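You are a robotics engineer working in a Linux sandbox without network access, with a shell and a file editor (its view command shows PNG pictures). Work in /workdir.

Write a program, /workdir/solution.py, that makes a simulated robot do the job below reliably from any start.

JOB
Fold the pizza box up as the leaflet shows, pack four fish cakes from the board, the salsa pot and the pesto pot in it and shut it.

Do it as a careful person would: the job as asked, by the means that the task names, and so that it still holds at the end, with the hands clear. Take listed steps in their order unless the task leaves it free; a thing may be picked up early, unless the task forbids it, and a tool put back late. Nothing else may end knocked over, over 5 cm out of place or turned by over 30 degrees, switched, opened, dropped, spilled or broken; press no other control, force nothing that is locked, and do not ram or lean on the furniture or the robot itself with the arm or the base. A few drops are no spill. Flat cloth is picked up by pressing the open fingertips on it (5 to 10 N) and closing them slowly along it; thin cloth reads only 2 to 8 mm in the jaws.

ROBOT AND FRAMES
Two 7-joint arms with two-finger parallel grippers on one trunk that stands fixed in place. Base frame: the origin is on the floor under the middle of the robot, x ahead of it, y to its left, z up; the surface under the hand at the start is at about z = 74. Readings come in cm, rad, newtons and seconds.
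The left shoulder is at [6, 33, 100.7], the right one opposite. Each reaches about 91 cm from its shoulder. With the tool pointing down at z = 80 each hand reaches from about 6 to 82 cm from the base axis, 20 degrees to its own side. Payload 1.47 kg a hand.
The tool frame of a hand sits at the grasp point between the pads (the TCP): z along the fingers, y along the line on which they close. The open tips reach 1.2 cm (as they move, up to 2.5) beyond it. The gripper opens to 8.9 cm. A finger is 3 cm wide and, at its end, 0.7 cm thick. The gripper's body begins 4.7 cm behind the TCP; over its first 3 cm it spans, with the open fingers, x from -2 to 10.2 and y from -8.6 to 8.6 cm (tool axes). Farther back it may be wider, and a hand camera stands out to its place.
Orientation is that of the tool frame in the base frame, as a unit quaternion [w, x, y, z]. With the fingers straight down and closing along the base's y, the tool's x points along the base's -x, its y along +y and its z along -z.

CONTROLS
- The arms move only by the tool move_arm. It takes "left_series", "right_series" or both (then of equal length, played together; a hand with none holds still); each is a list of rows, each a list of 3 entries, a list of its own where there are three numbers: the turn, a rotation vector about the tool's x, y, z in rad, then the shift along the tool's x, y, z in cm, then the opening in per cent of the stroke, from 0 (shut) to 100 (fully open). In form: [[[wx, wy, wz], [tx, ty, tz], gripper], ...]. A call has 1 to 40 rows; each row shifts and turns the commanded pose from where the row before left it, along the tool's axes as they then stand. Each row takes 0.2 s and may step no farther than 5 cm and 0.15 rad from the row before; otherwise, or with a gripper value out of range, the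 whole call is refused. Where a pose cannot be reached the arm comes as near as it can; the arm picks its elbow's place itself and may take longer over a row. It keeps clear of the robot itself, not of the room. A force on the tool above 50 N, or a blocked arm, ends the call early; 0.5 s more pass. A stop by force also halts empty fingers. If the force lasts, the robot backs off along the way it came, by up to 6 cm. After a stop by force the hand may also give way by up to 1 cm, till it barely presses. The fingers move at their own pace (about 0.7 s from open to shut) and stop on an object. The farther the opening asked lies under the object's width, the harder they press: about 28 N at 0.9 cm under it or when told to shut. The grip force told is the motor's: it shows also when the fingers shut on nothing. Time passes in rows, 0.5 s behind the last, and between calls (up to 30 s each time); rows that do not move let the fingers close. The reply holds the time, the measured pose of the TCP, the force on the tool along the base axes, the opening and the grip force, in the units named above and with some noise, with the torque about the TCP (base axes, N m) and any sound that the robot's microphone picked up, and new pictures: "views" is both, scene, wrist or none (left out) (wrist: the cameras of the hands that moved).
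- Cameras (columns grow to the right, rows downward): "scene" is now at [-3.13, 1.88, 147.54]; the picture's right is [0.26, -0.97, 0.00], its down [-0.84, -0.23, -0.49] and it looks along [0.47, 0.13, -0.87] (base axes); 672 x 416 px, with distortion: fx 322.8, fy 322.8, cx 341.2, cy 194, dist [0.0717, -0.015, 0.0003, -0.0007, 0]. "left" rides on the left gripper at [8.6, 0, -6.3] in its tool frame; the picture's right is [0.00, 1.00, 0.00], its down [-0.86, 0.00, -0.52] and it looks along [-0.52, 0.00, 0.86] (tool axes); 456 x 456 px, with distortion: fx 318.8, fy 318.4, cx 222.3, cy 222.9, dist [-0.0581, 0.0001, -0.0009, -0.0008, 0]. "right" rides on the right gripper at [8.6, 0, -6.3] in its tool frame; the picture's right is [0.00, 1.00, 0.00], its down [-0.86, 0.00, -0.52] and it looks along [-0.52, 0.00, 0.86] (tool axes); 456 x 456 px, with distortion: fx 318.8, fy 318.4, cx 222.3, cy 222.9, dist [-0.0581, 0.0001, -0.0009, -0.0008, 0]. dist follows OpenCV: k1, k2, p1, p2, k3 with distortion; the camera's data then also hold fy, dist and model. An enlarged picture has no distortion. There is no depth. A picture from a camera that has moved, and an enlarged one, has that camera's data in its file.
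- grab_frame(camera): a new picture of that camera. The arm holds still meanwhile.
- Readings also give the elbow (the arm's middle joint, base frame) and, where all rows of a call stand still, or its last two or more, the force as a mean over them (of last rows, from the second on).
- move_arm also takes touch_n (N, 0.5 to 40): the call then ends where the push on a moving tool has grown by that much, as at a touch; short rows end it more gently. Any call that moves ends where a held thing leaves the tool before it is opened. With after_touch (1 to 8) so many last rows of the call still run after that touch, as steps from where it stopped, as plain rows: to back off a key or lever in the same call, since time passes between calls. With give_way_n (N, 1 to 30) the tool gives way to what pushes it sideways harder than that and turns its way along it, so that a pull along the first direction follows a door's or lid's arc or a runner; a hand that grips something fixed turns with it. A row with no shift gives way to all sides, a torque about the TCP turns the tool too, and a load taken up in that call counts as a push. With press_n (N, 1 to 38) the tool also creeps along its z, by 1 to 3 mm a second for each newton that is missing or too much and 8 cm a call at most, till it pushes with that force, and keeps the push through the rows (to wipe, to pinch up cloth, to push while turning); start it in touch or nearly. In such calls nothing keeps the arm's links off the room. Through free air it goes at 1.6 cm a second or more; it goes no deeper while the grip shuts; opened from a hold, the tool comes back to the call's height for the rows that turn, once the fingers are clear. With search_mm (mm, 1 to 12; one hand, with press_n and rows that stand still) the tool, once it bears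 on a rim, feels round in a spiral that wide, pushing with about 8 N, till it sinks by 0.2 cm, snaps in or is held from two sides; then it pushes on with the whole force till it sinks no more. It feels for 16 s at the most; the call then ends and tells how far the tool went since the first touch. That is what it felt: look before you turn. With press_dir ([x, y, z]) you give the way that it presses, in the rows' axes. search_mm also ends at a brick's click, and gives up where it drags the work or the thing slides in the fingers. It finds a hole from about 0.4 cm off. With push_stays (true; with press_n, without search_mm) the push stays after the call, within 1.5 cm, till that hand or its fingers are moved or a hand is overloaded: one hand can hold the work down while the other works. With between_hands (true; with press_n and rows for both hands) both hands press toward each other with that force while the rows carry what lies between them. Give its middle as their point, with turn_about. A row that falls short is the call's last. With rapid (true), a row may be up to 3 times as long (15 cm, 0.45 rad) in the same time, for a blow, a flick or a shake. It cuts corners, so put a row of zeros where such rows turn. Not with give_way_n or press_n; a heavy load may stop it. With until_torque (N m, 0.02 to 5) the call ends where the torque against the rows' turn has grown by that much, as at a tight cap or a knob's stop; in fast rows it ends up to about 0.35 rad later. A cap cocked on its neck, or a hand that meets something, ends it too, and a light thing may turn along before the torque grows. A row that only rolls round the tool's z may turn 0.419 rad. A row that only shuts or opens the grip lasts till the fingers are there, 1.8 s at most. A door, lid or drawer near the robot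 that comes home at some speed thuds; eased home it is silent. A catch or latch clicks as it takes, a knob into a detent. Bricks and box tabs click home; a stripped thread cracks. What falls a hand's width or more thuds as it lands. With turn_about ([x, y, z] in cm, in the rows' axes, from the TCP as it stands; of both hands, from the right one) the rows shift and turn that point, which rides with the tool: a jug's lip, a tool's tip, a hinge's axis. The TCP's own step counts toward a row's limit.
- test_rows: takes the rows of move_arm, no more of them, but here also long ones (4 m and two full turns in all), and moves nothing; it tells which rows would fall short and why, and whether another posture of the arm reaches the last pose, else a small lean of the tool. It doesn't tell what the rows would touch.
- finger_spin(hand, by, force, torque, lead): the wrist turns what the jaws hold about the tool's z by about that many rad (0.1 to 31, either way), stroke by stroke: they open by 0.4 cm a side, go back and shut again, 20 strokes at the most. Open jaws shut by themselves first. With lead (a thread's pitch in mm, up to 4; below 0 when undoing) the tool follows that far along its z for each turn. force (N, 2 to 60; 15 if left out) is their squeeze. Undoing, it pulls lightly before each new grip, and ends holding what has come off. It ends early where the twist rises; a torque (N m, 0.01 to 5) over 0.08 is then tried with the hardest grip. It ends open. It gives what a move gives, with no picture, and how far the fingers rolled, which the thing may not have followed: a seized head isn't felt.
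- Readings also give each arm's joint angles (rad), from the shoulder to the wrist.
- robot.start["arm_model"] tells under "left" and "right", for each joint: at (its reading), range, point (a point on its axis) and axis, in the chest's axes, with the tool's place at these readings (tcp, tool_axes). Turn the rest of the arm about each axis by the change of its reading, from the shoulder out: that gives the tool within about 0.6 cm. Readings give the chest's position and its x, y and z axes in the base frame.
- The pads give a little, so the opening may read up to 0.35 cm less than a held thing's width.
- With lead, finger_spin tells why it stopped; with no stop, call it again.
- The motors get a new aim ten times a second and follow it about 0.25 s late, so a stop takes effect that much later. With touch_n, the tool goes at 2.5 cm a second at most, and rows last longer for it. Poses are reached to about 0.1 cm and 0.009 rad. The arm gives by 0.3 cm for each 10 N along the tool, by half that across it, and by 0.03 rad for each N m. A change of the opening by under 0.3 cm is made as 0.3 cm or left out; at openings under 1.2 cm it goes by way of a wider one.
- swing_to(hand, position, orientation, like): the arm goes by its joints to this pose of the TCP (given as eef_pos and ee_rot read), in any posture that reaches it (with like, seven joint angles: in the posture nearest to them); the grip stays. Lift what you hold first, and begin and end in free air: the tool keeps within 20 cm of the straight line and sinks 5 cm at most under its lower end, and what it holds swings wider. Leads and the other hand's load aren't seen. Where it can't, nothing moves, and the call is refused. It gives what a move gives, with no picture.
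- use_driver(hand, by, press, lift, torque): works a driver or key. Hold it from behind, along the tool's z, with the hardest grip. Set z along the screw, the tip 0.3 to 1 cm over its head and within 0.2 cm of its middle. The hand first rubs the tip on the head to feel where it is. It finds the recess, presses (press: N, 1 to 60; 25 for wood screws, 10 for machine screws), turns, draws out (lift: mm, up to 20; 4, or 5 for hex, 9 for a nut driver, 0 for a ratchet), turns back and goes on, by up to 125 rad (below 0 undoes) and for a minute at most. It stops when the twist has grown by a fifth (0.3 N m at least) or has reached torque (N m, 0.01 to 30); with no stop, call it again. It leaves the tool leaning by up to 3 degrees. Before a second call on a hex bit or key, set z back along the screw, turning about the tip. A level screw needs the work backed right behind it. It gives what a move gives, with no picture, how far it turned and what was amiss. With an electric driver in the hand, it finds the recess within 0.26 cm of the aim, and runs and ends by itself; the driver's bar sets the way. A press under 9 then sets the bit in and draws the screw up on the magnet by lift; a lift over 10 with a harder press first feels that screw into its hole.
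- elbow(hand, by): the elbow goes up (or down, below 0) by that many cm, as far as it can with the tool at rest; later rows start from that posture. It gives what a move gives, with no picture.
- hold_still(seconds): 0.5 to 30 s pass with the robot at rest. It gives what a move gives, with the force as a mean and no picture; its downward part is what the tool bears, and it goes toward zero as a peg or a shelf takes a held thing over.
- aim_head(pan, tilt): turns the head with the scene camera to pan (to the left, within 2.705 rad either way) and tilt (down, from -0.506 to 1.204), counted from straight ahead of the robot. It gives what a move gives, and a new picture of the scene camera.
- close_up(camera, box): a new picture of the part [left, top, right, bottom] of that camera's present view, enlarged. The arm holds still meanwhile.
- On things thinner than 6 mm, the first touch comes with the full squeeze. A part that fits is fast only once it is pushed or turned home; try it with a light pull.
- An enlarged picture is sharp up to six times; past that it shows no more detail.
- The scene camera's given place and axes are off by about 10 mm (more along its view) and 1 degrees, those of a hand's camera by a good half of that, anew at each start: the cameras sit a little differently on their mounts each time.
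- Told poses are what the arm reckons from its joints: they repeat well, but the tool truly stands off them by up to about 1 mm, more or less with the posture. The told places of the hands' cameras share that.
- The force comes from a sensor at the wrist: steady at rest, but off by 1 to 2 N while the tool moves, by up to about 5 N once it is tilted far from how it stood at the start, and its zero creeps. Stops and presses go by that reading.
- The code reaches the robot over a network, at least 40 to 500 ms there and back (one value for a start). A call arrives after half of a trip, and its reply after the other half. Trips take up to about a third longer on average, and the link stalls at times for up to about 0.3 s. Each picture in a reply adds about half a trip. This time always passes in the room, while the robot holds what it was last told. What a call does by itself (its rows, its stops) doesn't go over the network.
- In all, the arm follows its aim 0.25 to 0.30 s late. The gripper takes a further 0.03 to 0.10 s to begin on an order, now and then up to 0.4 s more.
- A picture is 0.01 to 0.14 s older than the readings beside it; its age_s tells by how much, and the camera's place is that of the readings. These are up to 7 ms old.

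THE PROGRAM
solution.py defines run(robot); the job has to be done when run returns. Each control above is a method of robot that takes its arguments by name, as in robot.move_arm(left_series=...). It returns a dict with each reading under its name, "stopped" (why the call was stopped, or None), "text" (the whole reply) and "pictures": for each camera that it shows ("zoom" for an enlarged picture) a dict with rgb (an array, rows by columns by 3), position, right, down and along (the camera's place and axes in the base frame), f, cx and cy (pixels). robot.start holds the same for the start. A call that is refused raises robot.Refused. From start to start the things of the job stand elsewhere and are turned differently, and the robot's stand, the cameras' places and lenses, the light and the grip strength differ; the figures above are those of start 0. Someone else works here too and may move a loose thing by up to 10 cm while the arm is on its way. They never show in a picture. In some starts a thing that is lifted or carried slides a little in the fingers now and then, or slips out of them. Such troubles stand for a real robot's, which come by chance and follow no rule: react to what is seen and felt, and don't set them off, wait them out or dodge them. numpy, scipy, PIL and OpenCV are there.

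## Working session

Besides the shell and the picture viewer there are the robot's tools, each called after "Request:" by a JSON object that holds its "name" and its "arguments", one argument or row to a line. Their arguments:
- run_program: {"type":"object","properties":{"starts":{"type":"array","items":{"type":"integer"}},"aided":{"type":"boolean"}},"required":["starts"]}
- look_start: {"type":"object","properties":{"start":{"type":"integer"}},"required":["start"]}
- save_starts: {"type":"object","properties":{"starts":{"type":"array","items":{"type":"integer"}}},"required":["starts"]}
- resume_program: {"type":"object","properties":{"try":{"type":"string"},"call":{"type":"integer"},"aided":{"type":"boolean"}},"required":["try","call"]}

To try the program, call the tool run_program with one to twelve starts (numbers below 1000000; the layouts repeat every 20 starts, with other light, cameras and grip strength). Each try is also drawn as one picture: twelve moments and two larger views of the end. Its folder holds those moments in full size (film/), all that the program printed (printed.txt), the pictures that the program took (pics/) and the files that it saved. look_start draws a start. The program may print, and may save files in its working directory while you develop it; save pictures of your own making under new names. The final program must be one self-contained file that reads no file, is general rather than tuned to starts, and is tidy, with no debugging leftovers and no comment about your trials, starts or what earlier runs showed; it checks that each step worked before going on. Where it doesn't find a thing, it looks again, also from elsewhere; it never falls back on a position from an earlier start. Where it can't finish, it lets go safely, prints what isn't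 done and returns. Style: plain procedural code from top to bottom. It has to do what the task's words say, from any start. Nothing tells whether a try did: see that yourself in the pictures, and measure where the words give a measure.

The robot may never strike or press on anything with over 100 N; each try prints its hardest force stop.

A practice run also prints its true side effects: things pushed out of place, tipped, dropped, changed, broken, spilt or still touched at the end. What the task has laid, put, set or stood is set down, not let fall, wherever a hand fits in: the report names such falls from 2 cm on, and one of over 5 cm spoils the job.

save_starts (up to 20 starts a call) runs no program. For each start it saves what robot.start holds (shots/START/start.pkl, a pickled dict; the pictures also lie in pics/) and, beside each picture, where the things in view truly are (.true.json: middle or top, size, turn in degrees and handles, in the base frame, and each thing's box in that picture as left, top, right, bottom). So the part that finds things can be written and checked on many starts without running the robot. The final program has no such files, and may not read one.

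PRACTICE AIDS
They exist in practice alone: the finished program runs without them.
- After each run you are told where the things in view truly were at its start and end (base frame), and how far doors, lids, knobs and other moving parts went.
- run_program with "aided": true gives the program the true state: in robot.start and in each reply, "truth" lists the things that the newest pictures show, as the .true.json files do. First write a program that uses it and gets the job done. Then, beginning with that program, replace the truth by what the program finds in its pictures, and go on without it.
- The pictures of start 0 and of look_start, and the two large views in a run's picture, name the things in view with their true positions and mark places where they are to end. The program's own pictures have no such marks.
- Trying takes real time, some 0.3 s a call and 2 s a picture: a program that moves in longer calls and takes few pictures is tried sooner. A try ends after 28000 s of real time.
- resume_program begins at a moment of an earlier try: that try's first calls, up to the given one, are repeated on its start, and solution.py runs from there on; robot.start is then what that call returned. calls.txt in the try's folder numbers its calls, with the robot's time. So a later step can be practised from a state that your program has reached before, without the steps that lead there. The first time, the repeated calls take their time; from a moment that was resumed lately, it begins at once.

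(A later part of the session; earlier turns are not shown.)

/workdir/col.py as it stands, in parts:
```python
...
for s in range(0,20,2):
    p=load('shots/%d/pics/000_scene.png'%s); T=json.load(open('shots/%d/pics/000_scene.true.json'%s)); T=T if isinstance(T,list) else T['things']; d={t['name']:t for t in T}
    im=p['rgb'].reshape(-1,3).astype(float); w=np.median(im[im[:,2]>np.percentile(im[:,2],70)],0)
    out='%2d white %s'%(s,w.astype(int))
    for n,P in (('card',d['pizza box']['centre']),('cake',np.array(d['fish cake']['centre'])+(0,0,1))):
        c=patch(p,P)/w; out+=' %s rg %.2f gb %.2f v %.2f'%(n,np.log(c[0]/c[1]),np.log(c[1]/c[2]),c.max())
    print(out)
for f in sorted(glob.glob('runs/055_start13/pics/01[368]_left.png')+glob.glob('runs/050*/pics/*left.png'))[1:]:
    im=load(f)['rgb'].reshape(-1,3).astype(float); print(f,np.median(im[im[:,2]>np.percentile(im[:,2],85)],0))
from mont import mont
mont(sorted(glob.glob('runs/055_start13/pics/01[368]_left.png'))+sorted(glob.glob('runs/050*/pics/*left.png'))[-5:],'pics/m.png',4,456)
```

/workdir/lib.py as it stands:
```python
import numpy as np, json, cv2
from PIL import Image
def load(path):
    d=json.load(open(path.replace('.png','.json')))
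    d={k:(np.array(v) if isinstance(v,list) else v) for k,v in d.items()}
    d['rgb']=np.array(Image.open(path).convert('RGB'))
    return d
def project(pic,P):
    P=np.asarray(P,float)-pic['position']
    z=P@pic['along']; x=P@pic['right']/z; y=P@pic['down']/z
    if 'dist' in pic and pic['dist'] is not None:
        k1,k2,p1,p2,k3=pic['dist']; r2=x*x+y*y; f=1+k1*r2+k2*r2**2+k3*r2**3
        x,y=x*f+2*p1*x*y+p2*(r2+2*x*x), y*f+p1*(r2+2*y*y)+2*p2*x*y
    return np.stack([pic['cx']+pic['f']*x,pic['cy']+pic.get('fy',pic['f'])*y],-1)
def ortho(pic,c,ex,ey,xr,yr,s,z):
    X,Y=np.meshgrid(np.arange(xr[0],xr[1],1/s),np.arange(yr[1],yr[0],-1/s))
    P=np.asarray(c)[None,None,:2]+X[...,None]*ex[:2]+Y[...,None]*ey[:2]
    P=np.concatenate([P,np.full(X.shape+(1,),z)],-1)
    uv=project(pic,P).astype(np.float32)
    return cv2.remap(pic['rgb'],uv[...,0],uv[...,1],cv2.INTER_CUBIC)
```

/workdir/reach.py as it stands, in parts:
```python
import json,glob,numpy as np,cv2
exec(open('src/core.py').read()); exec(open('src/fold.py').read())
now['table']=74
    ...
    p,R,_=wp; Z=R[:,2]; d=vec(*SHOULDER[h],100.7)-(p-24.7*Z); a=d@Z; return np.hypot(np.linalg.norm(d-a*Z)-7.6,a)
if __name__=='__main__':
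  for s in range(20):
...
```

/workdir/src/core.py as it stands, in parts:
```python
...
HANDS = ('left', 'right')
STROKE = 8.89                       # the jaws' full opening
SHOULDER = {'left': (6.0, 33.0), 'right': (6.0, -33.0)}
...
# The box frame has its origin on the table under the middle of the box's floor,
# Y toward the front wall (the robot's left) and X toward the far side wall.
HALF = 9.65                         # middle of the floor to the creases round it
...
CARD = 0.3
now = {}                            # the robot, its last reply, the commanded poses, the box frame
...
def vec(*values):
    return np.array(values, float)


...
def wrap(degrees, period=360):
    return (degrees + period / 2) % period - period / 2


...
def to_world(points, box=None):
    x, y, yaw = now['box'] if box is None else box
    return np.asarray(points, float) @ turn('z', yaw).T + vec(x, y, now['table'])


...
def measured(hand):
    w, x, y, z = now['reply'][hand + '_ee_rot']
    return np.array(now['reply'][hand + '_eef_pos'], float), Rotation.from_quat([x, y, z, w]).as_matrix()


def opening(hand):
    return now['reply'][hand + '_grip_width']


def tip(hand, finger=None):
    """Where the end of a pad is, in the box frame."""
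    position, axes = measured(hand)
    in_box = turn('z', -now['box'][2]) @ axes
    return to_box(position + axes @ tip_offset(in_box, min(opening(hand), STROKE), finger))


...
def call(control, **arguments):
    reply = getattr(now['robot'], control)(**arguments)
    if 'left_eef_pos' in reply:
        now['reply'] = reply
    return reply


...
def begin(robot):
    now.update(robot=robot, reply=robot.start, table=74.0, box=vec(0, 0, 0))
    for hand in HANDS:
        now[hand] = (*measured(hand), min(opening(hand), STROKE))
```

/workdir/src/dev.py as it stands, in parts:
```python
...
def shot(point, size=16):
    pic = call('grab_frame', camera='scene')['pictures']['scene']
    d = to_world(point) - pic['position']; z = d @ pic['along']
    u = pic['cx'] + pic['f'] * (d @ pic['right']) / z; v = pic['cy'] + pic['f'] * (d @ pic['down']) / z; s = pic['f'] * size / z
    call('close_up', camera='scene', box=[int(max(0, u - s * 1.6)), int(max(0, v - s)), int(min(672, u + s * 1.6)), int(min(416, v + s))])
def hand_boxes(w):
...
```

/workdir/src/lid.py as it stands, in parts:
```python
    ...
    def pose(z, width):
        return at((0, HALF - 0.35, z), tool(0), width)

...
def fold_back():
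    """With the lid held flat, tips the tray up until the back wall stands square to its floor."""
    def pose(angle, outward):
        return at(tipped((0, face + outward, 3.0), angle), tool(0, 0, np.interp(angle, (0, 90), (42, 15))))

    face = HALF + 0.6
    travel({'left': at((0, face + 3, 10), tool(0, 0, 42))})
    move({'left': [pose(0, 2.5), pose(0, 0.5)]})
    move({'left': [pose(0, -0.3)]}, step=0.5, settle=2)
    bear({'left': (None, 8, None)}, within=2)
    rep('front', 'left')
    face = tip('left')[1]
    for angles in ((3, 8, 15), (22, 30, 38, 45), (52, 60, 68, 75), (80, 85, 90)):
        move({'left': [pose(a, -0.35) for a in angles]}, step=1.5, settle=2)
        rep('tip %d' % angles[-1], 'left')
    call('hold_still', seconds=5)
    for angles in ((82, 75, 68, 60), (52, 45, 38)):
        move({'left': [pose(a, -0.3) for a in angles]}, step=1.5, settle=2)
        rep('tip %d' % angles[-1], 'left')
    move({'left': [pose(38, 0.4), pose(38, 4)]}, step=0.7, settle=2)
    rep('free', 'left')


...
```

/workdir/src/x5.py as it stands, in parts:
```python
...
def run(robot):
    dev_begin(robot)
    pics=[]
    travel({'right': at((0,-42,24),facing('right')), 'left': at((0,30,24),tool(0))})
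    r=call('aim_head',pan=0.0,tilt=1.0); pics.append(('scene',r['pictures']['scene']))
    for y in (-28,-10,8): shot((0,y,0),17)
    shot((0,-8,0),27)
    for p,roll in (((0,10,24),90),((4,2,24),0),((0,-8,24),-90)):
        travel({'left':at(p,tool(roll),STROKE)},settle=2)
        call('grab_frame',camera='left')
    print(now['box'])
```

```bash
cd /workdir
cat > src/vision.py <<'EOF'

# ---------------------------------------------------------------- the box as a model

def panel_list():
    """For each panel: the panel that it hangs on, a point of its crease, its outward direction and its corners."""
    def across(*corners):
        return list(corners) + [(-x, y) for x, y in corners[::-1]]

    panels = {
        'floor': (None, (0, -HALF), (0, 1), across((HALF, -HALF), (HALF, HALF))),
        'front wall': ('floor', (0, HALF), (0, 1), across((9.7, HALF), (9.7, 14.5))),
        'wall top': ('front wall', (0, 14.5), (0, 1), across((9.35, 14.5), (9.35, 15.1))),
        'inner wall': ('wall top', (0, 15.1), (0, 1), across((9.33, 15.1), (9.07, 19.65))),
        'back wall': ('floor', (0, -HALF), (0, -1), across((HALF, -14.5), (HALF, -HALF))),
        'lid': ('back wall', (0, -14.5), (0, -1), across((9.3, -32.85), (9.3, -14.5))),
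        'flap': ('lid', (0, -32.85), (0, -1), across((7.55, -36.85), (8.75, -32.85)))}
    for side, name in SIDES.items():
        def mirrored(*corners):
            return [(side * x, y) for x, y in corners]

        panels[name + ' side'] = ('floor', (side * HALF, 0), (side, 0),
                                  mirrored((HALF, -9.35), (14.45, -9.35), (14.45, 9.35), (HALF, 9.35)))
        panels[name + ' front ear'] = (name + ' side', (0, 9.35), (0, 1),
                                       mirrored((9.9, 9.35), (14.25, 9.35), (14.25, 13.3), (13.3, 15.25), (9.9, 15.25)))
        panels[name + ' back ear'] = (name + ' side', (0, -9.35), (0, -1),
                                      mirrored((9.9, -14.8), (13.3, -14.8), (14.25, -12.85), (14.25, -9.35), (9.9, -9.35)))
        panels[name + ' wing'] = ('lid', (side * 9.22, 0), (side, 0),
                                  mirrored((9.22, -32.15), (13.22, -30.6), (13.22, -19.45), (11.9, -17), (10.5, -15.55),
                                           (9.22, -15.05)))
    return panels


def edge_samples():
    """Points along all edges of the panels' two faces: panel, the two corners' numbers and the share between them."""
    samples, first = [], 0
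    for panel, (_, _, _, corners) in enumerate(PANELS.values()):
        for face in range(2):
            for i, corner in enumerate(corners):
                j = (i + 1) % len(corners)
                count = int(np.linalg.norm(np.subtract(corners[j], corner)) / 0.7)
                samples += [(panel, first + i, first + j, (k + 1) / (count + 1)) for k in range(count)]
            first += len(corners)
    return np.array(samples)


SIDES = {1: 'far', -1: 'near'}
PANELS = panel_list()
SAMPLES = edge_samples()


def slabs(folds):
    """The corners of each panel in the box frame. `folds` gives the creases' angles; 'floor' tips the tray up."""
    frames, result = {None: (np.eye(3), np.zeros(3))}, []
    for name, (parent, crease, outward, corners) in PANELS.items():
        crease = vec(*crease, CARD / 2)
        bend = cv2.Rodrigues(vec(outward[1], -outward[0], 0) * np.radians(folds.get(name, 0)))[0]
        if name == 'back wall' and 'floor' in folds:
            parent = None
        axes, origin = frames[parent]
        axes, origin = frames[name] = axes @ bend, axes @ (crease - bend @ crease) + origin
        result.append(np.array([(x, y, z) for z in (0, CARD) for x, y in corners]) @ axes.T + origin)
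    return result


def sample_points(corners, samples):
    share = samples[:, 3:]
    return corners[samples[:, 1].astype(int)] * (1 - share) + corners[samples[:, 2].astype(int)] * share


# ---------------------------------------------------------------- pictures

def view_of(picture, camera):
    """A picture without distortion or colour cast, with its camera's pose and the place of the arms in it."""
    matrix = np.array([[picture['f'], 0, picture['cx']], [0, picture.get('fy', picture['f']), picture['cy']], [0, 0, 1]])
    rgb = np.ascontiguousarray(picture['rgb'])
    if picture.get('dist') is not None:
        rgb = cv2.undistort(rgb, matrix, np.array(picture['dist'], float))
    rgb = rgb.astype(np.float32) + 2
    red, blue = cv2.GaussianBlur(rgb, (0, 0), 1)[..., 0], cv2.GaussianBlur(rgb, (0, 0), 1)[..., 2]
    bright = blue >= np.percentile(blue, 88)
    rgb /= np.median(rgb[bright & (red > 0.8 * blue)], axis=0)
    smooth = np.log(cv2.GaussianBlur(rgb, (0, 0), 1))
    view = dict(camera=camera, matrix=matrix, rgb=rgb, light=np.exp(smooth.max(axis=2)),
                warm=smooth[..., 0] - smooth[..., 2], red=smooth[..., 0] - smooth[..., 1],
                position=np.array(picture['position'], float),
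                axes=np.array([picture['right'], picture['down'], picture['along']], float).T,
                carrier=np.eye(3) if camera == 'scene' else measured(camera)[1])
    view['hidden'] = arm_mask(view)
    return view


def lens(view, mount=None):
    """The camera's true place and axes. `mount` is the shift and turn by which it sits off its given pose."""
    mount = now['mounts'][view['camera']] if mount is None else mount
    return (view['position'] + view['carrier'] @ mount[:3],
            cv2.Rodrigues(view['carrier'] @ np.radians(mount[3:]))[0] @ view['axes'])


def project(view, points, mount=None):
    """Pixels of points in the base frame, and how many pixels a cm takes there."""
    position, axes = lens(view, mount)
    seen = (np.asarray(points, float) - position) @ axes
    depth = np.maximum(seen[..., 2], 0.5)
    return seen[..., :2] / depth[..., None] * np.diag(view['matrix'])[:2] + view['matrix'][:2, 2], view['matrix'][0, 0] / depth


def on_level(view, pixels, height):
    """Where the rays through these pixels meet the level `height` over the table."""
    position, axes = lens(view)
    rays = np.concatenate([pixels, np.ones_like(pixels[..., :1])], axis=-1) @ np.linalg.inv(view['matrix']).T @ axes.T
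    return position + rays * (now['table'] + height - position[2]) / np.minimum(rays[..., 2:], -1e-3)


def pick(image, pixels):
    """The image's values at these pixels, 0 outside."""
    grid = np.asarray(pixels, np.float32).reshape(len(pixels), -1, 2)
    return cv2.remap(image, grid, None, cv2.INTER_LINEAR).reshape(np.shape(pixels)[:-1] + image.shape[2:])


def arm_mask(view):
    """The part of a picture that the arms may hide."""
    mask = np.zeros(view['warm'].shape, np.float32)
    for hand in HANDS:
        position, axes = measured(hand)
        half = min(opening(hand), STROKE) / 2
        chains = [[((0, side * (half + 0.3), 1.5), 1.8), ((0, side * (half + 1), -2), 2), ((0, side * (4 + 0.7 * half), -5), 2.4),
                   ((0, side * 2.5, -9), 3.8)] for side in (1, -1)]
        if hand != view['camera']:
            chains += [[((0, 0, -10), 5), ((0, 0, -27), 6)], [((-4, 0, -10), 2.5), ((9, 0, -7.5), 2.8)]]
        chains = [[(position + axes @ point, radius) for point, radius in chain] for chain in chains]
        if hand != view['camera']:
            elbow = np.array(now['reply'][hand + '_elbow'], float)
            chains.append([(position - 25 * axes[:, 2], 8), (elbow, 8), (vec(*SHOULDER[hand], CHEST), 8)])
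        for chain in chains:
            for (start, radius), (end, end_radius) in zip(chain, chain[1:]):
                pixels, scales = project(view, np.linspace(start, end, 12))
                for pixel, scale, size in zip(pixels, scales, np.linspace(radius, end_radius, 12)):
                    if scale < view['matrix'][0, 0] / 4:
                        cv2.circle(mask, (int(pixel[0]), int(pixel[1])), int(size * scale), 1, -1)
    return mask


def snap(camera):
    return view_of(call('grab_frame', camera=camera)['pictures'][camera], camera)


def enlarged(points, margin):
    """An enlarged picture from the scene camera that takes in these points."""
    pixels, scales = project(now['scene'], points)
    low = np.maximum(pixels.min(axis=0) - margin * scales.mean(), 0)
    high = np.minimum(pixels.max(axis=0) + margin * scales.mean(), now['scene']['warm'].shape[::-1])
    reply = call('close_up', camera='scene', box=[int(value) for value in (*low, *high)])
    return view_of(reply['pictures']['zoom'], 'scene')


# ---------------------------------------------------------------- finding the box

def rough_box(view, folds, near, reach, turns):
    """The place within `reach` cm and `turns` degrees of `near` where the model best covers the brown of the card."""
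    cell, half = 0.5, 48
    steps = np.arange(-half - reach, half + reach, cell)
    grid = np.stack([*np.meshgrid(near[0] + steps, near[1] + steps), np.full((len(steps),) * 2, now['table'])], axis=-1)
    card = ((view['warm'] > 0.3) & (view['red'] < 0.38) & (view['light'] > 0.2)).astype(np.float32)
    brown = pick((card - 0.5) * (1 - view['hidden']), project(view, grid)[0])
    parts, found = slabs(folds), []
    for yaw in near[2] + np.arange(-turns, turns + 1, 3):
        shape = np.zeros((int(2 * half / cell),) * 2, np.float32)
        for corners in parts:
            shadow = on_level(view, project(view, to_world(corners, (*near[:2], yaw)))[0], 0)
            cv2.fillConvexPoly(shape, cv2.convexHull(np.round((shadow[:, :2] - near[:2] + half) / cell).astype(np.int32)), 1)
        template = 2 * shape - cv2.dilate(shape, np.ones((11, 11), np.uint8))
        _, score, _, (column, row) = cv2.minMaxLoc(cv2.matchTemplate(brown, template, cv2.TM_CCORR))
        found.append((score, near[0] - reach + column * cell, near[1] - reach + row * cell, yaw))
    return vec(*max(found)[1:])


def match_outline(view, folds, box, mount, reach):
    """For the visible points of the model's outline: their samples, normals, scales and the card's edge near each."""
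    parts = slabs(folds)
    corners, scales = project(view, to_world(np.concatenate(parts), box), mount)
    shape = np.zeros(np.multiply(view['warm'].shape, 4), np.uint8)
    for part in np.split(corners, np.cumsum([len(part) for part in parts])[:-1]):
        cv2.fillConvexPoly(shape, cv2.convexHull(np.round(np.clip(part, -4000, 4000) * 64).astype(np.int32)), 1, shift=4)
    pixels, scale = project(view, to_world(sample_points(np.concatenate(parts), SAMPLES), box), mount)
    along = corners[SAMPLES[:, 2].astype(int)] - corners[SAMPLES[:, 1].astype(int)]
    normals = along[:, ::-1] * (1, -1) / (np.linalg.norm(along, axis=1, keepdims=True) + 1e-9)
    normals *= np.where(pick(shape, 4 * (pixels + 0.6 * normals)) > 0, -1, 1)[:, None]

    def across(image, offsets, zoom=1):
        return pick(image, zoom * (pixels[:, None] + normals[:, None] * np.asarray(offsets)[..., None]))

    free = 1 - view['hidden']
    keep = (across(shape, (0.5, 2, 4, 6), 4).max(axis=1) == 0) & (across(shape, (-1, -2.5), 4).min(axis=1) > 0)
    keep &= across(free, (-4, 0, 4)).min(axis=1) > 0.99
    pixels, normals, scale = pixels[keep], normals[keep], scale[keep]
    if not keep.any():
        return SAMPLES[keep], normals, scale, pixels
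    offsets = np.arange(-60, 60.1, 0.5)
    offsets = offsets[np.abs(offsets) < reach * scale.max() + 1.5]
    blue = np.ascontiguousarray(view['rgb'][..., 2])
    rise = across(blue, offsets + 1) - across(blue, offsets - 1)
    rise *= (across(view['warm'], offsets + 3.5) < 0.24) & (np.abs(offsets) < reach * scale[:, None] + 1.5)
    rise *= np.maximum(across(view['warm'], offsets - 3), across(view['warm'], offsets - 5)) > 0.28
    weight = np.maximum(rise - 0.6 * rise.max(axis=1, keepdims=True), 0)
    weight *= np.abs(offsets - offsets[rise.argmax(axis=1)][:, None]) < 2.1
    offset = np.where(rise.max(axis=1) > 0.07, weight @ offsets / (weight.sum(axis=1) + 1e-9), np.nan)
    return SAMPLES[keep], normals, scale, pixels + normals * offset[:, None]


def fit_box(views, folds, box, loose=(), cameras=()):
    """Fits the box's place, the `loose` creases and the `cameras`' mounts to the card's outline in the views.

    Returns the place, the creases, the mounts and, for each panel, whether each visible point lies on the outline."""
    def unpack(values):
        mounts = dict(now['mounts'], **dict(zip(cameras, values[3 + len(loose):].reshape(-1, 6))))
        return values[:3], dict(folds, **dict(zip(loose, values[3:]))), mounts

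    def misses(values):
        place, angles, mounts = unpack(values)
        corners = to_world(np.concatenate(slabs(angles)), place)
        return np.concatenate([
            np.sum((project(view, sample_points(corners, samples), mounts[view['camera']])[0] - edges) * normals, axis=1) / scale
            for view, (samples, normals, scale, edges) in zip(views, matches)])

    prior = np.concatenate([box, [folds.get(name, 0) for name in loose], np.zeros(6 * len(cameras))])
    spread = np.concatenate([(3, 3, 8), [6] * len(loose), [0.7] * 6 * len(cameras)])
    values = np.concatenate([prior[:3 + len(loose)]] + [now['mounts'][camera] for camera in cameras])
    for reach in (2.0, 1.2, 0.6, 0.3):
        place, angles, mounts = unpack(values)
        matches = [match_outline(view, angles, place, mounts[view['camera']], reach) for view in views]
        values = least_squares(lambda v: np.append(np.nan_to_num(misses(v)), 0.03 * (v - prior) / spread), values,
                               loss='cauchy', f_scale=reach / 4, x_scale=spread, max_nfev=12).x
    hits = np.abs(np.nan_to_num(misses(values), nan=9)) < 0.22
    panels = np.concatenate([match[0][:, 0] for match in matches])
    return (*unpack(values), {name: hits[panels == number] for number, name in enumerate(PANELS)})
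EOF
python3 - <<'EOF'
s=open('/workdir/src/core.py').read()
s=s.replace("GIVE = ","CHEST = 100.7                       # the shoulders' height\nGIVE = ",1)
s=s.replace("box=vec(0, 0, 0))","box=vec(0, 0, 0),\n               mounts={camera: np.zeros(6) for camera in HANDS + ('scene',)})")
open('/workdir/src/core.py','w').write(s)
EOF
cat > vt.py <<'EOF'
import pickle,json,glob,time,sys,re
from lib import load
from PIL import Image
exec(open('src/core.py').read()); exec(open('src/vision.py').read())
np.set_printoptions(precision=2,suppress=True,linewidth=160)
class Rb: pass
def start(s):
    r=Rb(); r.start=pickle.load(open('shots/%d/start.pkl'%s,'rb')); begin(r); return r.start
def truth(s):
    T=json.load(open('shots/%d/pics/000_scene.true.json'%s)); T=T if isinstance(T,list) else T['things']; return T
def draw(view,folds,box):
    im=np.clip(view['rgb']*200*(1-0.3*view['hidden'][...,None]),0,255).astype(np.uint8).copy()
    smp,n,sc,e=match_outline(view,folds,box,None,0.3)
    px=project(view,to_world(sample_points(np.concatenate(slabs(folds)),smp),box))[0]
    for p,q,k in zip(px,e,sc):
        ok=np.linalg.norm(p-q)/k<0.22
        cv2.circle(im,(int(p[0]+.5),int(p[1]+.5)),1,(0,255,0) if ok else (255,0,0),-1)
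    return im
def replies(run):
    out=[]
    for blk in ('\n'+open(run+'/log.txt').read()).split('\n# ')[1:]:
        d={'head':blk.split('\n')[0]}
        for l in blk.split('\n')[1:]:
            m=re.match(r'([a-z_ ]+): (\[.*\]|-?[\d.]+)$',l)
            if m: d[m.group(1)]=eval(m.group(2))
        out.append(d)
    return out
if __name__=='__main__':
  for s in range(20):
    st=start(s); t0=time.time(); v=view_of(st['pictures']['scene'],'scene'); b=[t for t in truth(s) if t['name']=='pizza box'][0]; T=vec(*b['centre'][:2],wrap(b['yaw']-180))
    r=rough_box(v,{},vec(45,-15,0),35,60); t1=time.time(); f=fit_box([v],{},r); h=np.concatenate(list(f[3].values()))
    print(s,r-T,f[0]-T,len(h),h.mean().round(2),'%.1f %.1f'%(t1-t0,time.time()-t1))
EOF
python3 vt.py
```

```text
0 [-0.8  0.3  1. ] [-0.76  0.24  0.34] 281 0.94 0.2 0.0
1 [-0.9 -0.8  0. ] [-1.49 -0.52 -0.08] 271 0.49 0.1 0.0
2 [ 0.1  0.5 -1. ] [-0.15  0.68  0.45] 229 0.57 0.1 0.0
3 [-1.9  0.3  1. ] [-1.57  0.25 -0.18] 216 0.89 0.1 0.0
4 [ 1.1 -2.   0. ] [ 0.9  -1.27 -0.91] 251 0.44 0.1 0.0
5 [-2.  -0.8  0. ] [-1.36 -0.64  0.24] 270 0.6 0.1 0.0
6 [ 0.2 -1.5 -1. ] [-0.21 -0.9  -0.37] 295 0.53 0.1 0.0
7 [-0.9 -1.8 -2. ] [-0.32 -1.2  -0.82] 273 0.38 0.1 0.0
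8 [-1.9  0.5 -1. ] [-1.89  0.44  0.3 ] 310 0.88 0.1 0.0
9 [-0.4  2.1  0. ] [-0.11  1.89  0.39] 264 0.75 0.1 0.0
10 [-0.9 -1.2  1. ] [-0.93 -1.2  -0.38] 263 0.97 0.1 0.0
11 [-0.4 -1.3 -2. ] [ 0.2  -0.52 -0.62] 261 0.41 0.1 0.0
12 [0.9 2.7 1. ] [0.89 2.66 0.48] 224 0.79 0.1 0.0
13 [ 0.5 -1.   0. ] [ 0.14 -1.18  1.54] 272 0.76 0.1 0.0
14 [-0.4 -0.5  0. ] [-0.06 -0.38  0.18] 251 0.61 0.1 0.0
15 [-0.2  2.2  0. ] [-0.42  2.01  0.84] 209 0.75 0.1 0.0
16 [ 0.9 -0.3  0. ] [ 0.34 -0.82  0.3 ] 230 0.76 0.1 0.1
17 [0.1 0.6 0. ] [-0.17  0.73 -0.38] 272 0.81 0.1 0.0
18 [0.5 3.9 0. ] [0.   3.69 0.5 ] 294 0.7 0.1 0.1
19 [-1.3  0.6  2. ] [-1.26  0.65  0.42] 279 0.94 0.1 0.0
```

```bash
cd /workdir && cat > vt2.py <<'EOF'
exec(open('vt.py').read().split("if __name__")[0])
start(13); run='runs/055_start13'; RP=[r for r in replies(run) if 'left_eef_pos' in r]
for r in RP: print(r['head'][:50], r['left_eef_pos'])
def V(f,cam):
    p=load(run+'/pics/'+f+'.png')
    if cam=='scene': now['reply']=RP[1]
    else: now['reply']=min(RP,key=lambda r:abs(np.linalg.norm(np.array(r['left_eef_pos'])-p['position'])-10.66)+np.linalg.norm(np.array(r['left_eef_pos'])+Rotation.from_quat(np.roll(r['left_ee_rot'],-1)).apply((8.6,0,-6.3))-p['position']))
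    return view_of(p,cam)
views=[V('011_zoom','scene')]+[V(f,'left') for f in ('013_left','016_left','018_left')]
T=vec(44.5,-9.5,-18)
r=rough_box(views[0],{},vec(45,-15,0),35,60)
b=fit_box(views[:1],{},r)[0]; print('scene',b-T)
for v in views[1:]: print('left',fit_box([v],{},rough_box(v,{},b,5,3))[0]-T)
for sel in (views[1:],views,views[:2]+views[3:]):
    t=time.time(); f=fit_box(sel,{},b,cameras=('scene','left')); h=np.concatenate(list(f[3].values())); print(f[0]-T,f[2],len(h),h.mean(),time.time()-t)
f=fit_box(views,{},b,cameras=('scene','left')); now['mounts']=f[2]
ims=[draw(v,{},f[0]) for v in views]; ims[0]=cv2.resize(ims[0],(737,456))
Image.fromarray(np.concatenate(ims,1)).save('pics/m.png')
# residual by edge
acc={}
for v in views+[V(z,'scene') for z in ('005_zoom','007_zoom','009_zoom')]:
    smp,n,sc,e=match_outline(v,{},f[0],None,0.3); C=np.concatenate(slabs({})); P=sample_points(C,smp); d=np.sum((e-project(v,to_world(P,f[0]))[0])*n,1)/sc
    for s,x in zip(smp,d):
        if x==x: acc.setdefault((list(PANELS)[int(s[0])],tuple(C[int(s[1])][:2]),tuple(C[int(s[2])][:2])),[]).append(x)
for k,x in acc.items():
    if len(x)>8: print(k[0],np.array(k[1]),np.array(k[2]),len(x),'%.2f %.2f'%(np.median(x),np.std(x)))
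EOF
python3 vt2.py
```

```text
1 move_arm {} {'right_series': 35, 'left_series':  [53.75, 18.97, 100.54]
2 aim_head {'pan': 0.0, 'tilt': 1.0} {} [53.76, 19.0, 100.54]
11 move_arm {} {'left_series': 13} [47.48, 0.04, 99.32]
13 move_arm {} {'left_series': 13} [48.79, -8.88, 99.32]
15 move_arm {} {'left_series': 13} [41.85, -17.05, 99.23]
scene [ 0.02 -1.32  1.6 ]
left [ 0.21  0.41 -0.05]
left [ 0.59 -0.62  0.39]
left [-0.3  -0.63  0.07]
[-0.   -0.04  0.73] {'left': array([-0.28, -0.33, -0.22,  0.07, -0.36, -0.57]), 'right': array([0., 0., 0., 0., 0., 0.]), 'scene': array([ 0., -0.,  0., -0., -0., -0.])} 462 0.8636363636363636 0.17873692512512207
[-0.   -0.04  0.74] {'left': array([-0.28, -0.34, -0.22,  0.07, -0.36, -0.59]), 'right': array([0., 0., 0., 0., 0., 0.]), 'scene': array([ 0.22,  0.7 ,  0.06,  0.6 ,  0.09, -0.4 ])} 686 0.8658892128279884 0.20051193237304688
[-0.   -0.04  0.84] {'left': array([-0.3 , -0.31, -0.24,  0.16, -0.34, -0.69]), 'right': array([0., 0., 0., 0., 0., 0.]), 'scene': array([ 0.21,  0.66,  0.05,  0.57,  0.09, -0.32])} 568 0.8697183098591549 0.19806146621704102
inner wall [-9.07 19.65] [-9.33 15.1 ] 33 0.02 0.02
inner wall [ 9.33 15.1 ] [ 9.07 19.65] 42 0.00 0.02
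inner wall [ 9.07 19.65] [-9.07 19.65] 167 0.03 0.14
flap [ -8.75 -32.85] [ -7.55 -36.85] 17 -0.00 0.02
flap [  7.55 -36.85] [  8.75 -32.85] 16 0.00 0.02
flap [ -7.55 -36.85] [  7.55 -36.85] 63 -0.01 0.02
far side [14.45 -9.35] [14.45  9.35] 134 -0.02 0.01
far front ear [14.25  9.35] [14.25 13.3 ] 20 -0.02 0.02
far front ear [14.25 13.3 ] [13.3  15.25] 14 -0.06 0.03
far front ear [13.3  15.25] [ 9.9  15.25] 23 -0.02 0.03
far back ear [  9.9 -14.8] [ 13.3 -14.8] 30 0.18 0.03
far back ear [ 13.3 -14.8] [ 14.25 -12.85] 17 0.02 0.02
far back ear [ 14.25 -12.85] [14.25 -9.35] 25 -0.01 0.01
far wing [  9.22 -32.15] [ 13.22 -30.6 ] 24 0.06 0.01
far wing [ 13.22 -30.6 ] [ 13.22 -19.45] 54 -0.01 0.01
far wing [ 13.22 -19.45] [ 11.9 -17. ] 10 -0.05 0.02
far wing [ 11.9 -17. ] [ 10.5  -15.55] 11 -0.03 0.02
near side [-14.45  -9.35] [-14.45   9.35] 160 -0.01 0.01
near front ear [-14.25   9.35] [-14.25  13.3 ] 25 -0.01 0.01
near front ear [-14.25  13.3 ] [-13.3   15.25] 15 -0.03 0.03
near front ear [-13.3   15.25] [-9.9  15.25] 24 -0.00 0.03
near back ear [ -9.9 -14.8] [-13.3 -14.8] 29 0.12 0.03
near back ear [-13.3 -14.8] [-14.25 -12.85] 12 0.02 0.00
near back ear [-14.25 -12.85] [-14.25  -9.35] 23 0.00 0.01
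near wing [-13.22 -19.45] [-11.9 -17. ] 14 -0.03 0.02
near wing [-11.9 -17. ] [-10.5  -15.55] 14 -0.00 0.02
```

View /workdir/pics/m.png

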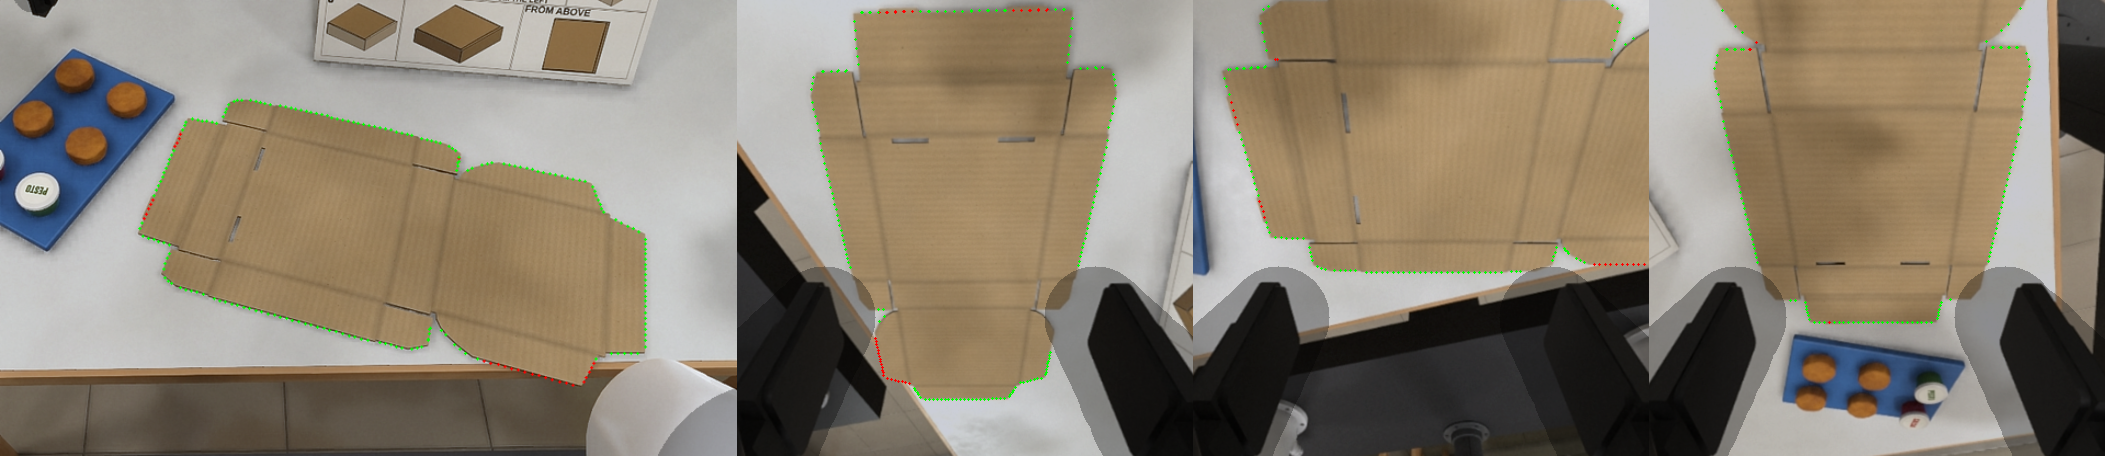

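```bash
cd /workdir && for r in 031 040 044 045 046 047 048 049; do echo "== $r"; sed -n '/^def run(robot)/,$p' runs/$r*/solution.py | cut -c1-200; done; cat runs/048*/printed.txt | cut -c1-130 | head -50
```

```text
== 031
def run(robot):
    dev_begin(robot)
    now['left']=(*now['left'][:2],0); now['right']=(*now['right'][:2],0)
    grip_front()
    move({'right': [shifted('right', (0, 0, 9))]})
    slide_box(vec(37,-6,0))
    rep('slid','left'); true_box()
    fold_ear('right', 1, -1, 2.2, 3)
    fold_ear('right', -1, -1, 2.2, 3, 12)
    true_box()
    hand='right'; out=vec(0,-1,0); L=27.15
    def pose(y, z, tilt, width):
        return at((0, -y, z), tool(0, 0, -tilt), width, out)
    edge=HALF+L
    travel({hand: pose(edge+1.2, 9, 3, STROKE)})
    move({hand: [pose(edge + y, z, 3, STROKE) for y, z in ((1, 4), (1, 0.6), (1, 0.2), (1, -0.1), (0.4, -0.1), (-0.1, -0.1), (-0.5, -0.1))]}, settle=2)
    rep('seat', hand, out)
    bear({hand: (None, -7, 2)}, within=1.5, give=(0,0.1,0.035))
    rep('edge', hand, out)
    for i in range(8):
        move({hand: [shifted(hand,(0,0.02*i,0.15+0.1*i))]}, settle=2); rep('lift',hand,out)
== 040
def run(robot):
    dev_begin(robot); DEV['back']=1
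    now['left']=(*now['left'][:2],0); now['right']=(*now['right'][:2],5)
    travel({'right':at((3.5,-25,9),facing('right',12,18))})
    hold_floor('right',3.5,-25,12,30)
    move({'left':[shifted('left',(0,0,0),4)]*3}); move({'left':[shifted('left',(0,0,8),4)]})
    true_box(); watch_lid()
    fold_back()
    watch_lid()
    DEV['T']={}
    fold_panel('left',vec(-1,0,0),9.22,vec(0,-24.5,0),3.98,165)
    watch_lid()
== 044
def run(robot):
    dev_begin(robot); DEV['back']=1
    set_box(38.1,-6.0,-1)
    now['left']=(*now['left'][:2],0); now['right']=(*now['right'][:2],0)
    watch_lid()
    for t in DEV['truth']:
        if t['name'].endswith('box lid'): print(t); p=t['pivot']; a=np.degrees(np.arctan2(-t['axis'][1],-t['axis'][0]))
    c=vec(*p)+turn('z',a)@vec(0,14.45,0); set_box(c[0],c[1],a); print(now['box'])
    move({'right':[shifted('right',(0,0,3))]}); travel({'right':at((2.5,-24,9),facing('right',25,18))}); hold_floor('right',2.5,-24,25,32)
    move({'left':[shifted('left',(0,0,3))]}); travel({'left':at((-10,-6,19),facing('left',-3,10),4)})
    fold_panel('left',vec(-1,0,0),9.22,vec(0,-24,0),3.98,165)
    watch_lid()
    hop({'left':at((-3,-23,9),facing('left',-25,18))},8)
    hold_floor('left',-3,-23,-25,32)
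    move({'right':[shifted('right',(0,0,9))]})
    fold_panel('right',vec(1,0,0),9.22,vec(0,-23,0),3.98,165)
    watch_lid()
    fold_panel('right',vec(0,-1,0),32.8,vec(0,0,0),4.0,100)
    watch_lid()
== 045
def run(robot):
    dev_begin(robot); DEV['back']=1
    set_box(38.1,-6.0,-1)
    now['left']=(*now['left'][:2],0); now['right']=(*now['right'][:2],0)
    watch_lid()
    for t in DEV['truth']:
        if t['name'].endswith('box lid'): print(t); p=t['pivot']; a=np.degrees(np.arctan2(-t['axis'][1],-t['axis'][0]))
    c=vec(*p)+turn('z',a)@vec(0,14.45,0); set_box(c[0],c[1],a); print(now['box'])
    move({'right':[shifted('right',(0,0,3))]}); travel({'right':at((2.5,-24,9),facing('right',25,18))}); hold_floor('right',2.5,-24,25,32)
    move({'left':[shifted('left',(0,0,3))]}); travel({'left':at((-10,-6,19),facing('left',-3,10),4)})
    fold_panel('left',vec(-1,0,0),9.22,vec(0,-24,0),3.98,165)
    watch_lid()
    hop({'left':at((-3,-23,9),facing('left',-25,18))},8)
    hold_floor('left',-3,-23,-25,32)
    move({'right':[shifted('right',(0,0,9))]})
    fold_panel('right',vec(1,0,0),9.22,vec(0,-23,0),3.98,165)
    watch_lid()
    fold_panel('right',vec(0,-1,0),32.8,vec(0,0,0),4.0,100)
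    watch_lid()
== 046
def run(robot):
    dev_begin(robot); DEV['back']=1
    set_box(37.04,-6.05,-0.57)
    now['right']=(*now['right'][:2],0); now['right']=shifted('right',(0,0,-1.0))
    now['right']=shifted('right',(0,0,1.0))
    hop({'left':at((-3,-22,9),facing('left',-16,28))},8)
    hold_floor('left',-3,-22,-16,32,28)
    move({'right':[shifted('right',(0,0,9))]})
    fold_panel('right',vec(1,0,0),9.22,vec(0,-23.5,0),3.98,168)
    watch_lid()
    move({'right':[shifted('right',(0,-10,1))]})
    fold_panel('right',vec(0,-1,0),32.8,vec(-1,0,0),4.0,100)
    watch_lid()
== 047
def run(robot):
    dev_begin(robot); DEV['back']=1
    set_box(37.04,-6.05,-0.57)
    now['right']=(*now['right'][:2],0); now['right']=shifted('right',(0,0,-1.0))
    now['right']=shifted('right',(0,0,1.0))
    hop({'left':at((-3,-22,9),facing('left',-16,28))},8)
    hold_floor('left',-3,-22,-16,32,28)
    move({'right':[shifted('right',(0,0,9))]})
    fold_panel('right',vec(1,0,0),9.22,vec(0,-23.5,0),3.98,168)
    watch_lid()
    move({'right':[shifted('right',(0,-10,1))]})
    fold_panel('right',vec(0,-1,0),32.8,vec(-1,0,0),4.0,100)
    watch_lid()
== 048
def run(robot):
    dev_begin(robot); DEV['back']=1
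    set_box(37.04,-6.05,-0.57)
    now['right']=(*now['right'][:2],0); now['right']=shifted('right',(0,0,-1.0))
    now['right']=shifted('right',(0,0,1.0))
    hop({'left':at((-3,-22,9),facing('left',-16,28))},8)
    hold_floor('left',-3,-22,-16,32,28)
    move({'right':[shifted('right',(0,0,9))]},settle=2); take_measured('right')
    fold_panel('right',vec(1,0,0),9.22,vec(0,-23.5,0),3.98,168)
    watch_lid()
    move({'right':[shifted('right',(0,-10,1))]})
    fold_panel('right',vec(0,-1,0),32.8,vec(-1,0,0),4.0,100)
    watch_lid()
== 049
def run(robot):
    dev_begin(robot); DEV['back']=1
    set_box(37.04,-6.05,-0.57)
    now['left']=(*now['left'][:2],0)
    set_tray_down(); take_measured('left')
    move({'right':[shifted('right',(0,-15,8))]})
    shot((0,5,2),20); true_box(); rep('down')
    axes=tool(90)
    def P(z,w): return at((34.0,35.1,z),axes,w,box=(0,0,0))
    travel({'left':P(10,6.5)})
    call('grab_frame',camera='left')
    move({'left':[P(1.7,6.5)]},settle=2); rep('at','left')
    for w in (5.3,5.0,4.9,4.8,4.7,4.6,4.5):
        move({'left':[P(1.7,5.7)]},settle=2)
        move({'left':[P(1.7,w)]},settle=3); r=now['reply']
        print(w,r['left_grip_width'],r['left_finger_force'],fm(force('left'),2))
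        move({'left':[P(2.3,w)]},settle=5); r=now['reply']
        print('    up',r['left_grip_width'],r['left_finger_force'],fm(force('left'),2),[t['centre'] for t in r['truth'] if t['name']=='fish cake' and abs(t['centre'][1]-35)<1])
        move({'left':[P(1.7,w)]},settle=2)
        if r['left_finger_force']>5.5: break
    move({'left':[P(1.7,6.5)]},settle=2); move({'left':[P(10,6.5)]})
8 t330 down tip[14.31 -23.53 0.04] F[-0.7 -0.9 2.9] w6.3 box[-0.0 -1.8 0.6] tilt35 bw=35 lbe=87 rbe=90 rlw=92
9 t332 seat tip[13.18 -23.57 0.20] F[10.2 -0.3 -0.4] w6.5 box[-0.0 -1.8 0.6] tilt35 bw=35 lbe=87 llw=2 rbe=90 rlw=92
10 t333 edge tip[13.17 -23.57 0.26] F[12.3 -0.4 -0.1] w6.5 box[-0.0 -1.8 0.6] tilt35 bw=35 lbe=87 llw=3 rbe=90 rlw=92
       holder [-2.1 4.1 32.4]
11 t336 crack tip[11.67 -23.55 2.15] F[-0.5 -0.8 -0.2] w6.3 box[-0.0 -1.8 0.6] tilt35 bw=35 lbe=87 llw=5 rbe=90 rlw=92
13 t340 down tip[14.30 -23.49 0.03] F[-1.0 -1.3 2.6] w6.3 box[-0.0 -1.8 0.6] tilt35 bw=35 lbe=87 llw=5 rbe=90 rlw=92
14 t342 seat tip[13.14 -23.48 0.37] F[10.4 -0.8 0.2] w6.5 box[-0.0 -1.8 0.6] tilt35 bw=35 lbe=87 llw=10 rbe=90 rlw=92
15 t343 edge tip[13.12 -23.49 0.42] F[13.5 -0.4 0.1] w6.5 box[-0.0 -1.8 0.6] tilt35 bw=35 lbe=87 llw=11 rbe=90 rlw=92
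       holder [-2.1 3.9 32.5]
16 t346 crack tip[12.17 -23.53 2.44] F[8.5 -1.1 1.0] w6.5 box[-0.0 -1.8 0.6] tilt35 bw=35 lbe=87 llw=44 rbe=90 rlw=92
17 t347 rest box[-0.0 -1.8 0.6] tilt35 bw=35 lbe=87 llw=19 rbe=90 rlw=92
18 t349 under tip[12.90 -23.50 0.26] F[-0.2 -0.6 0.0] w6.3 box[-0.0 -1.8 0.6] tilt35 bw=35 lbe=87 llw=19 rbe=90 rlw=92
19 t352 90 tip[9.73 -23.50 3.11] F[5.1 -1.4 2.1] w3.1 box[-0.0 -1.8 0.6] tilt35 bw=35 lbe=87 llw=84 rbe=90 rlw=92
21 t360 over tip[6.38 -23.51 0.99] F[0.4 -1.4 4.6] w2.5 box[-0.0 -1.8 0.6] tilt35 bw=35 lbe=87 llw=166 rbe=90 rlw=92
22 t363 free tip[14.22 -23.56 7.97] F[-0.7 -0.3 -0.2] w6.3 box[-0.0 -1.8 0.6] tilt35 bw=35 lbe=87 llw=97 rbe=90 rlw=92
27 t371 down tip[-0.90 -37.87 0.02] F[-1.9 -1.7 5.6] w6.4 box[-0.0 -1.8 0.6] tilt35 bw=35 lbe=87 llw=97 rbe=90 rlw=92
28 t372 seat tip[-0.82 -36.67 0.05] F[-0.5 -15.7 2.1] w6.6 box[-0.0 -1.8 0.6] tilt35 bw=35 lbe=87 llw=97 rbe=90 rlw=92
28 t372 edge tip[-0.82 -36.67 0.05] F[-0.5 -15.7 2.1] w6.6 box[-0.0 -1.8 0.6] tilt35 bw=35 lbe=87 llw=97 rbe=90 rlw=92
       holder [-1.9 4.1 32.6]
29 t375 crack tip[-0.82 -35.81 2.52] F[-1.2 -11.4 3.2] w6.5 box[-0.0 -1.8 0.6] tilt35 bw=35 lbe=87 lf=39 llw=97 rbe=90 rlw=92
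30 t376 rest box[-0.0 -1.8 0.6] tilt35 bw=35 lbe=87 lf=15 llw=97 rbe=90 rlw=92
31 t379 under tip[-0.88 -36.45 0.18] F[-0.9 -3.1 0.1] w6.4 box[-0.0 -1.8 0.6] tilt35 bw=35 lbe=87 lf=16 llw=97 rbe=90 rlw=92
32 t381 90 tip[-0.83 -32.97 2.84] F[1.9 -4.8 -1.1] w3.1 box[-0.0 -1.8 0.6] tilt35 bw=35 lbe=87 lf=88 llw=97 rbe=90 rlw=92
34 t389 over tip[-0.86 -32.42 2.86] F[0.3 -4.3 0.4] w2.5 box[-0.0 -1.8 0.6] tilt35 bw=35 lbe=87 lf=99 llw=97 rbe=90 rlw=92
35 t391 free tip[-0.91 -37.72 7.98] F[-0.4 -0.8 0.1] w6.3 box[-0.0 -1.8 0.6] tilt35 bw=35 lbe=87 lf=57 llw=97 rbe=90 rlw=92
```

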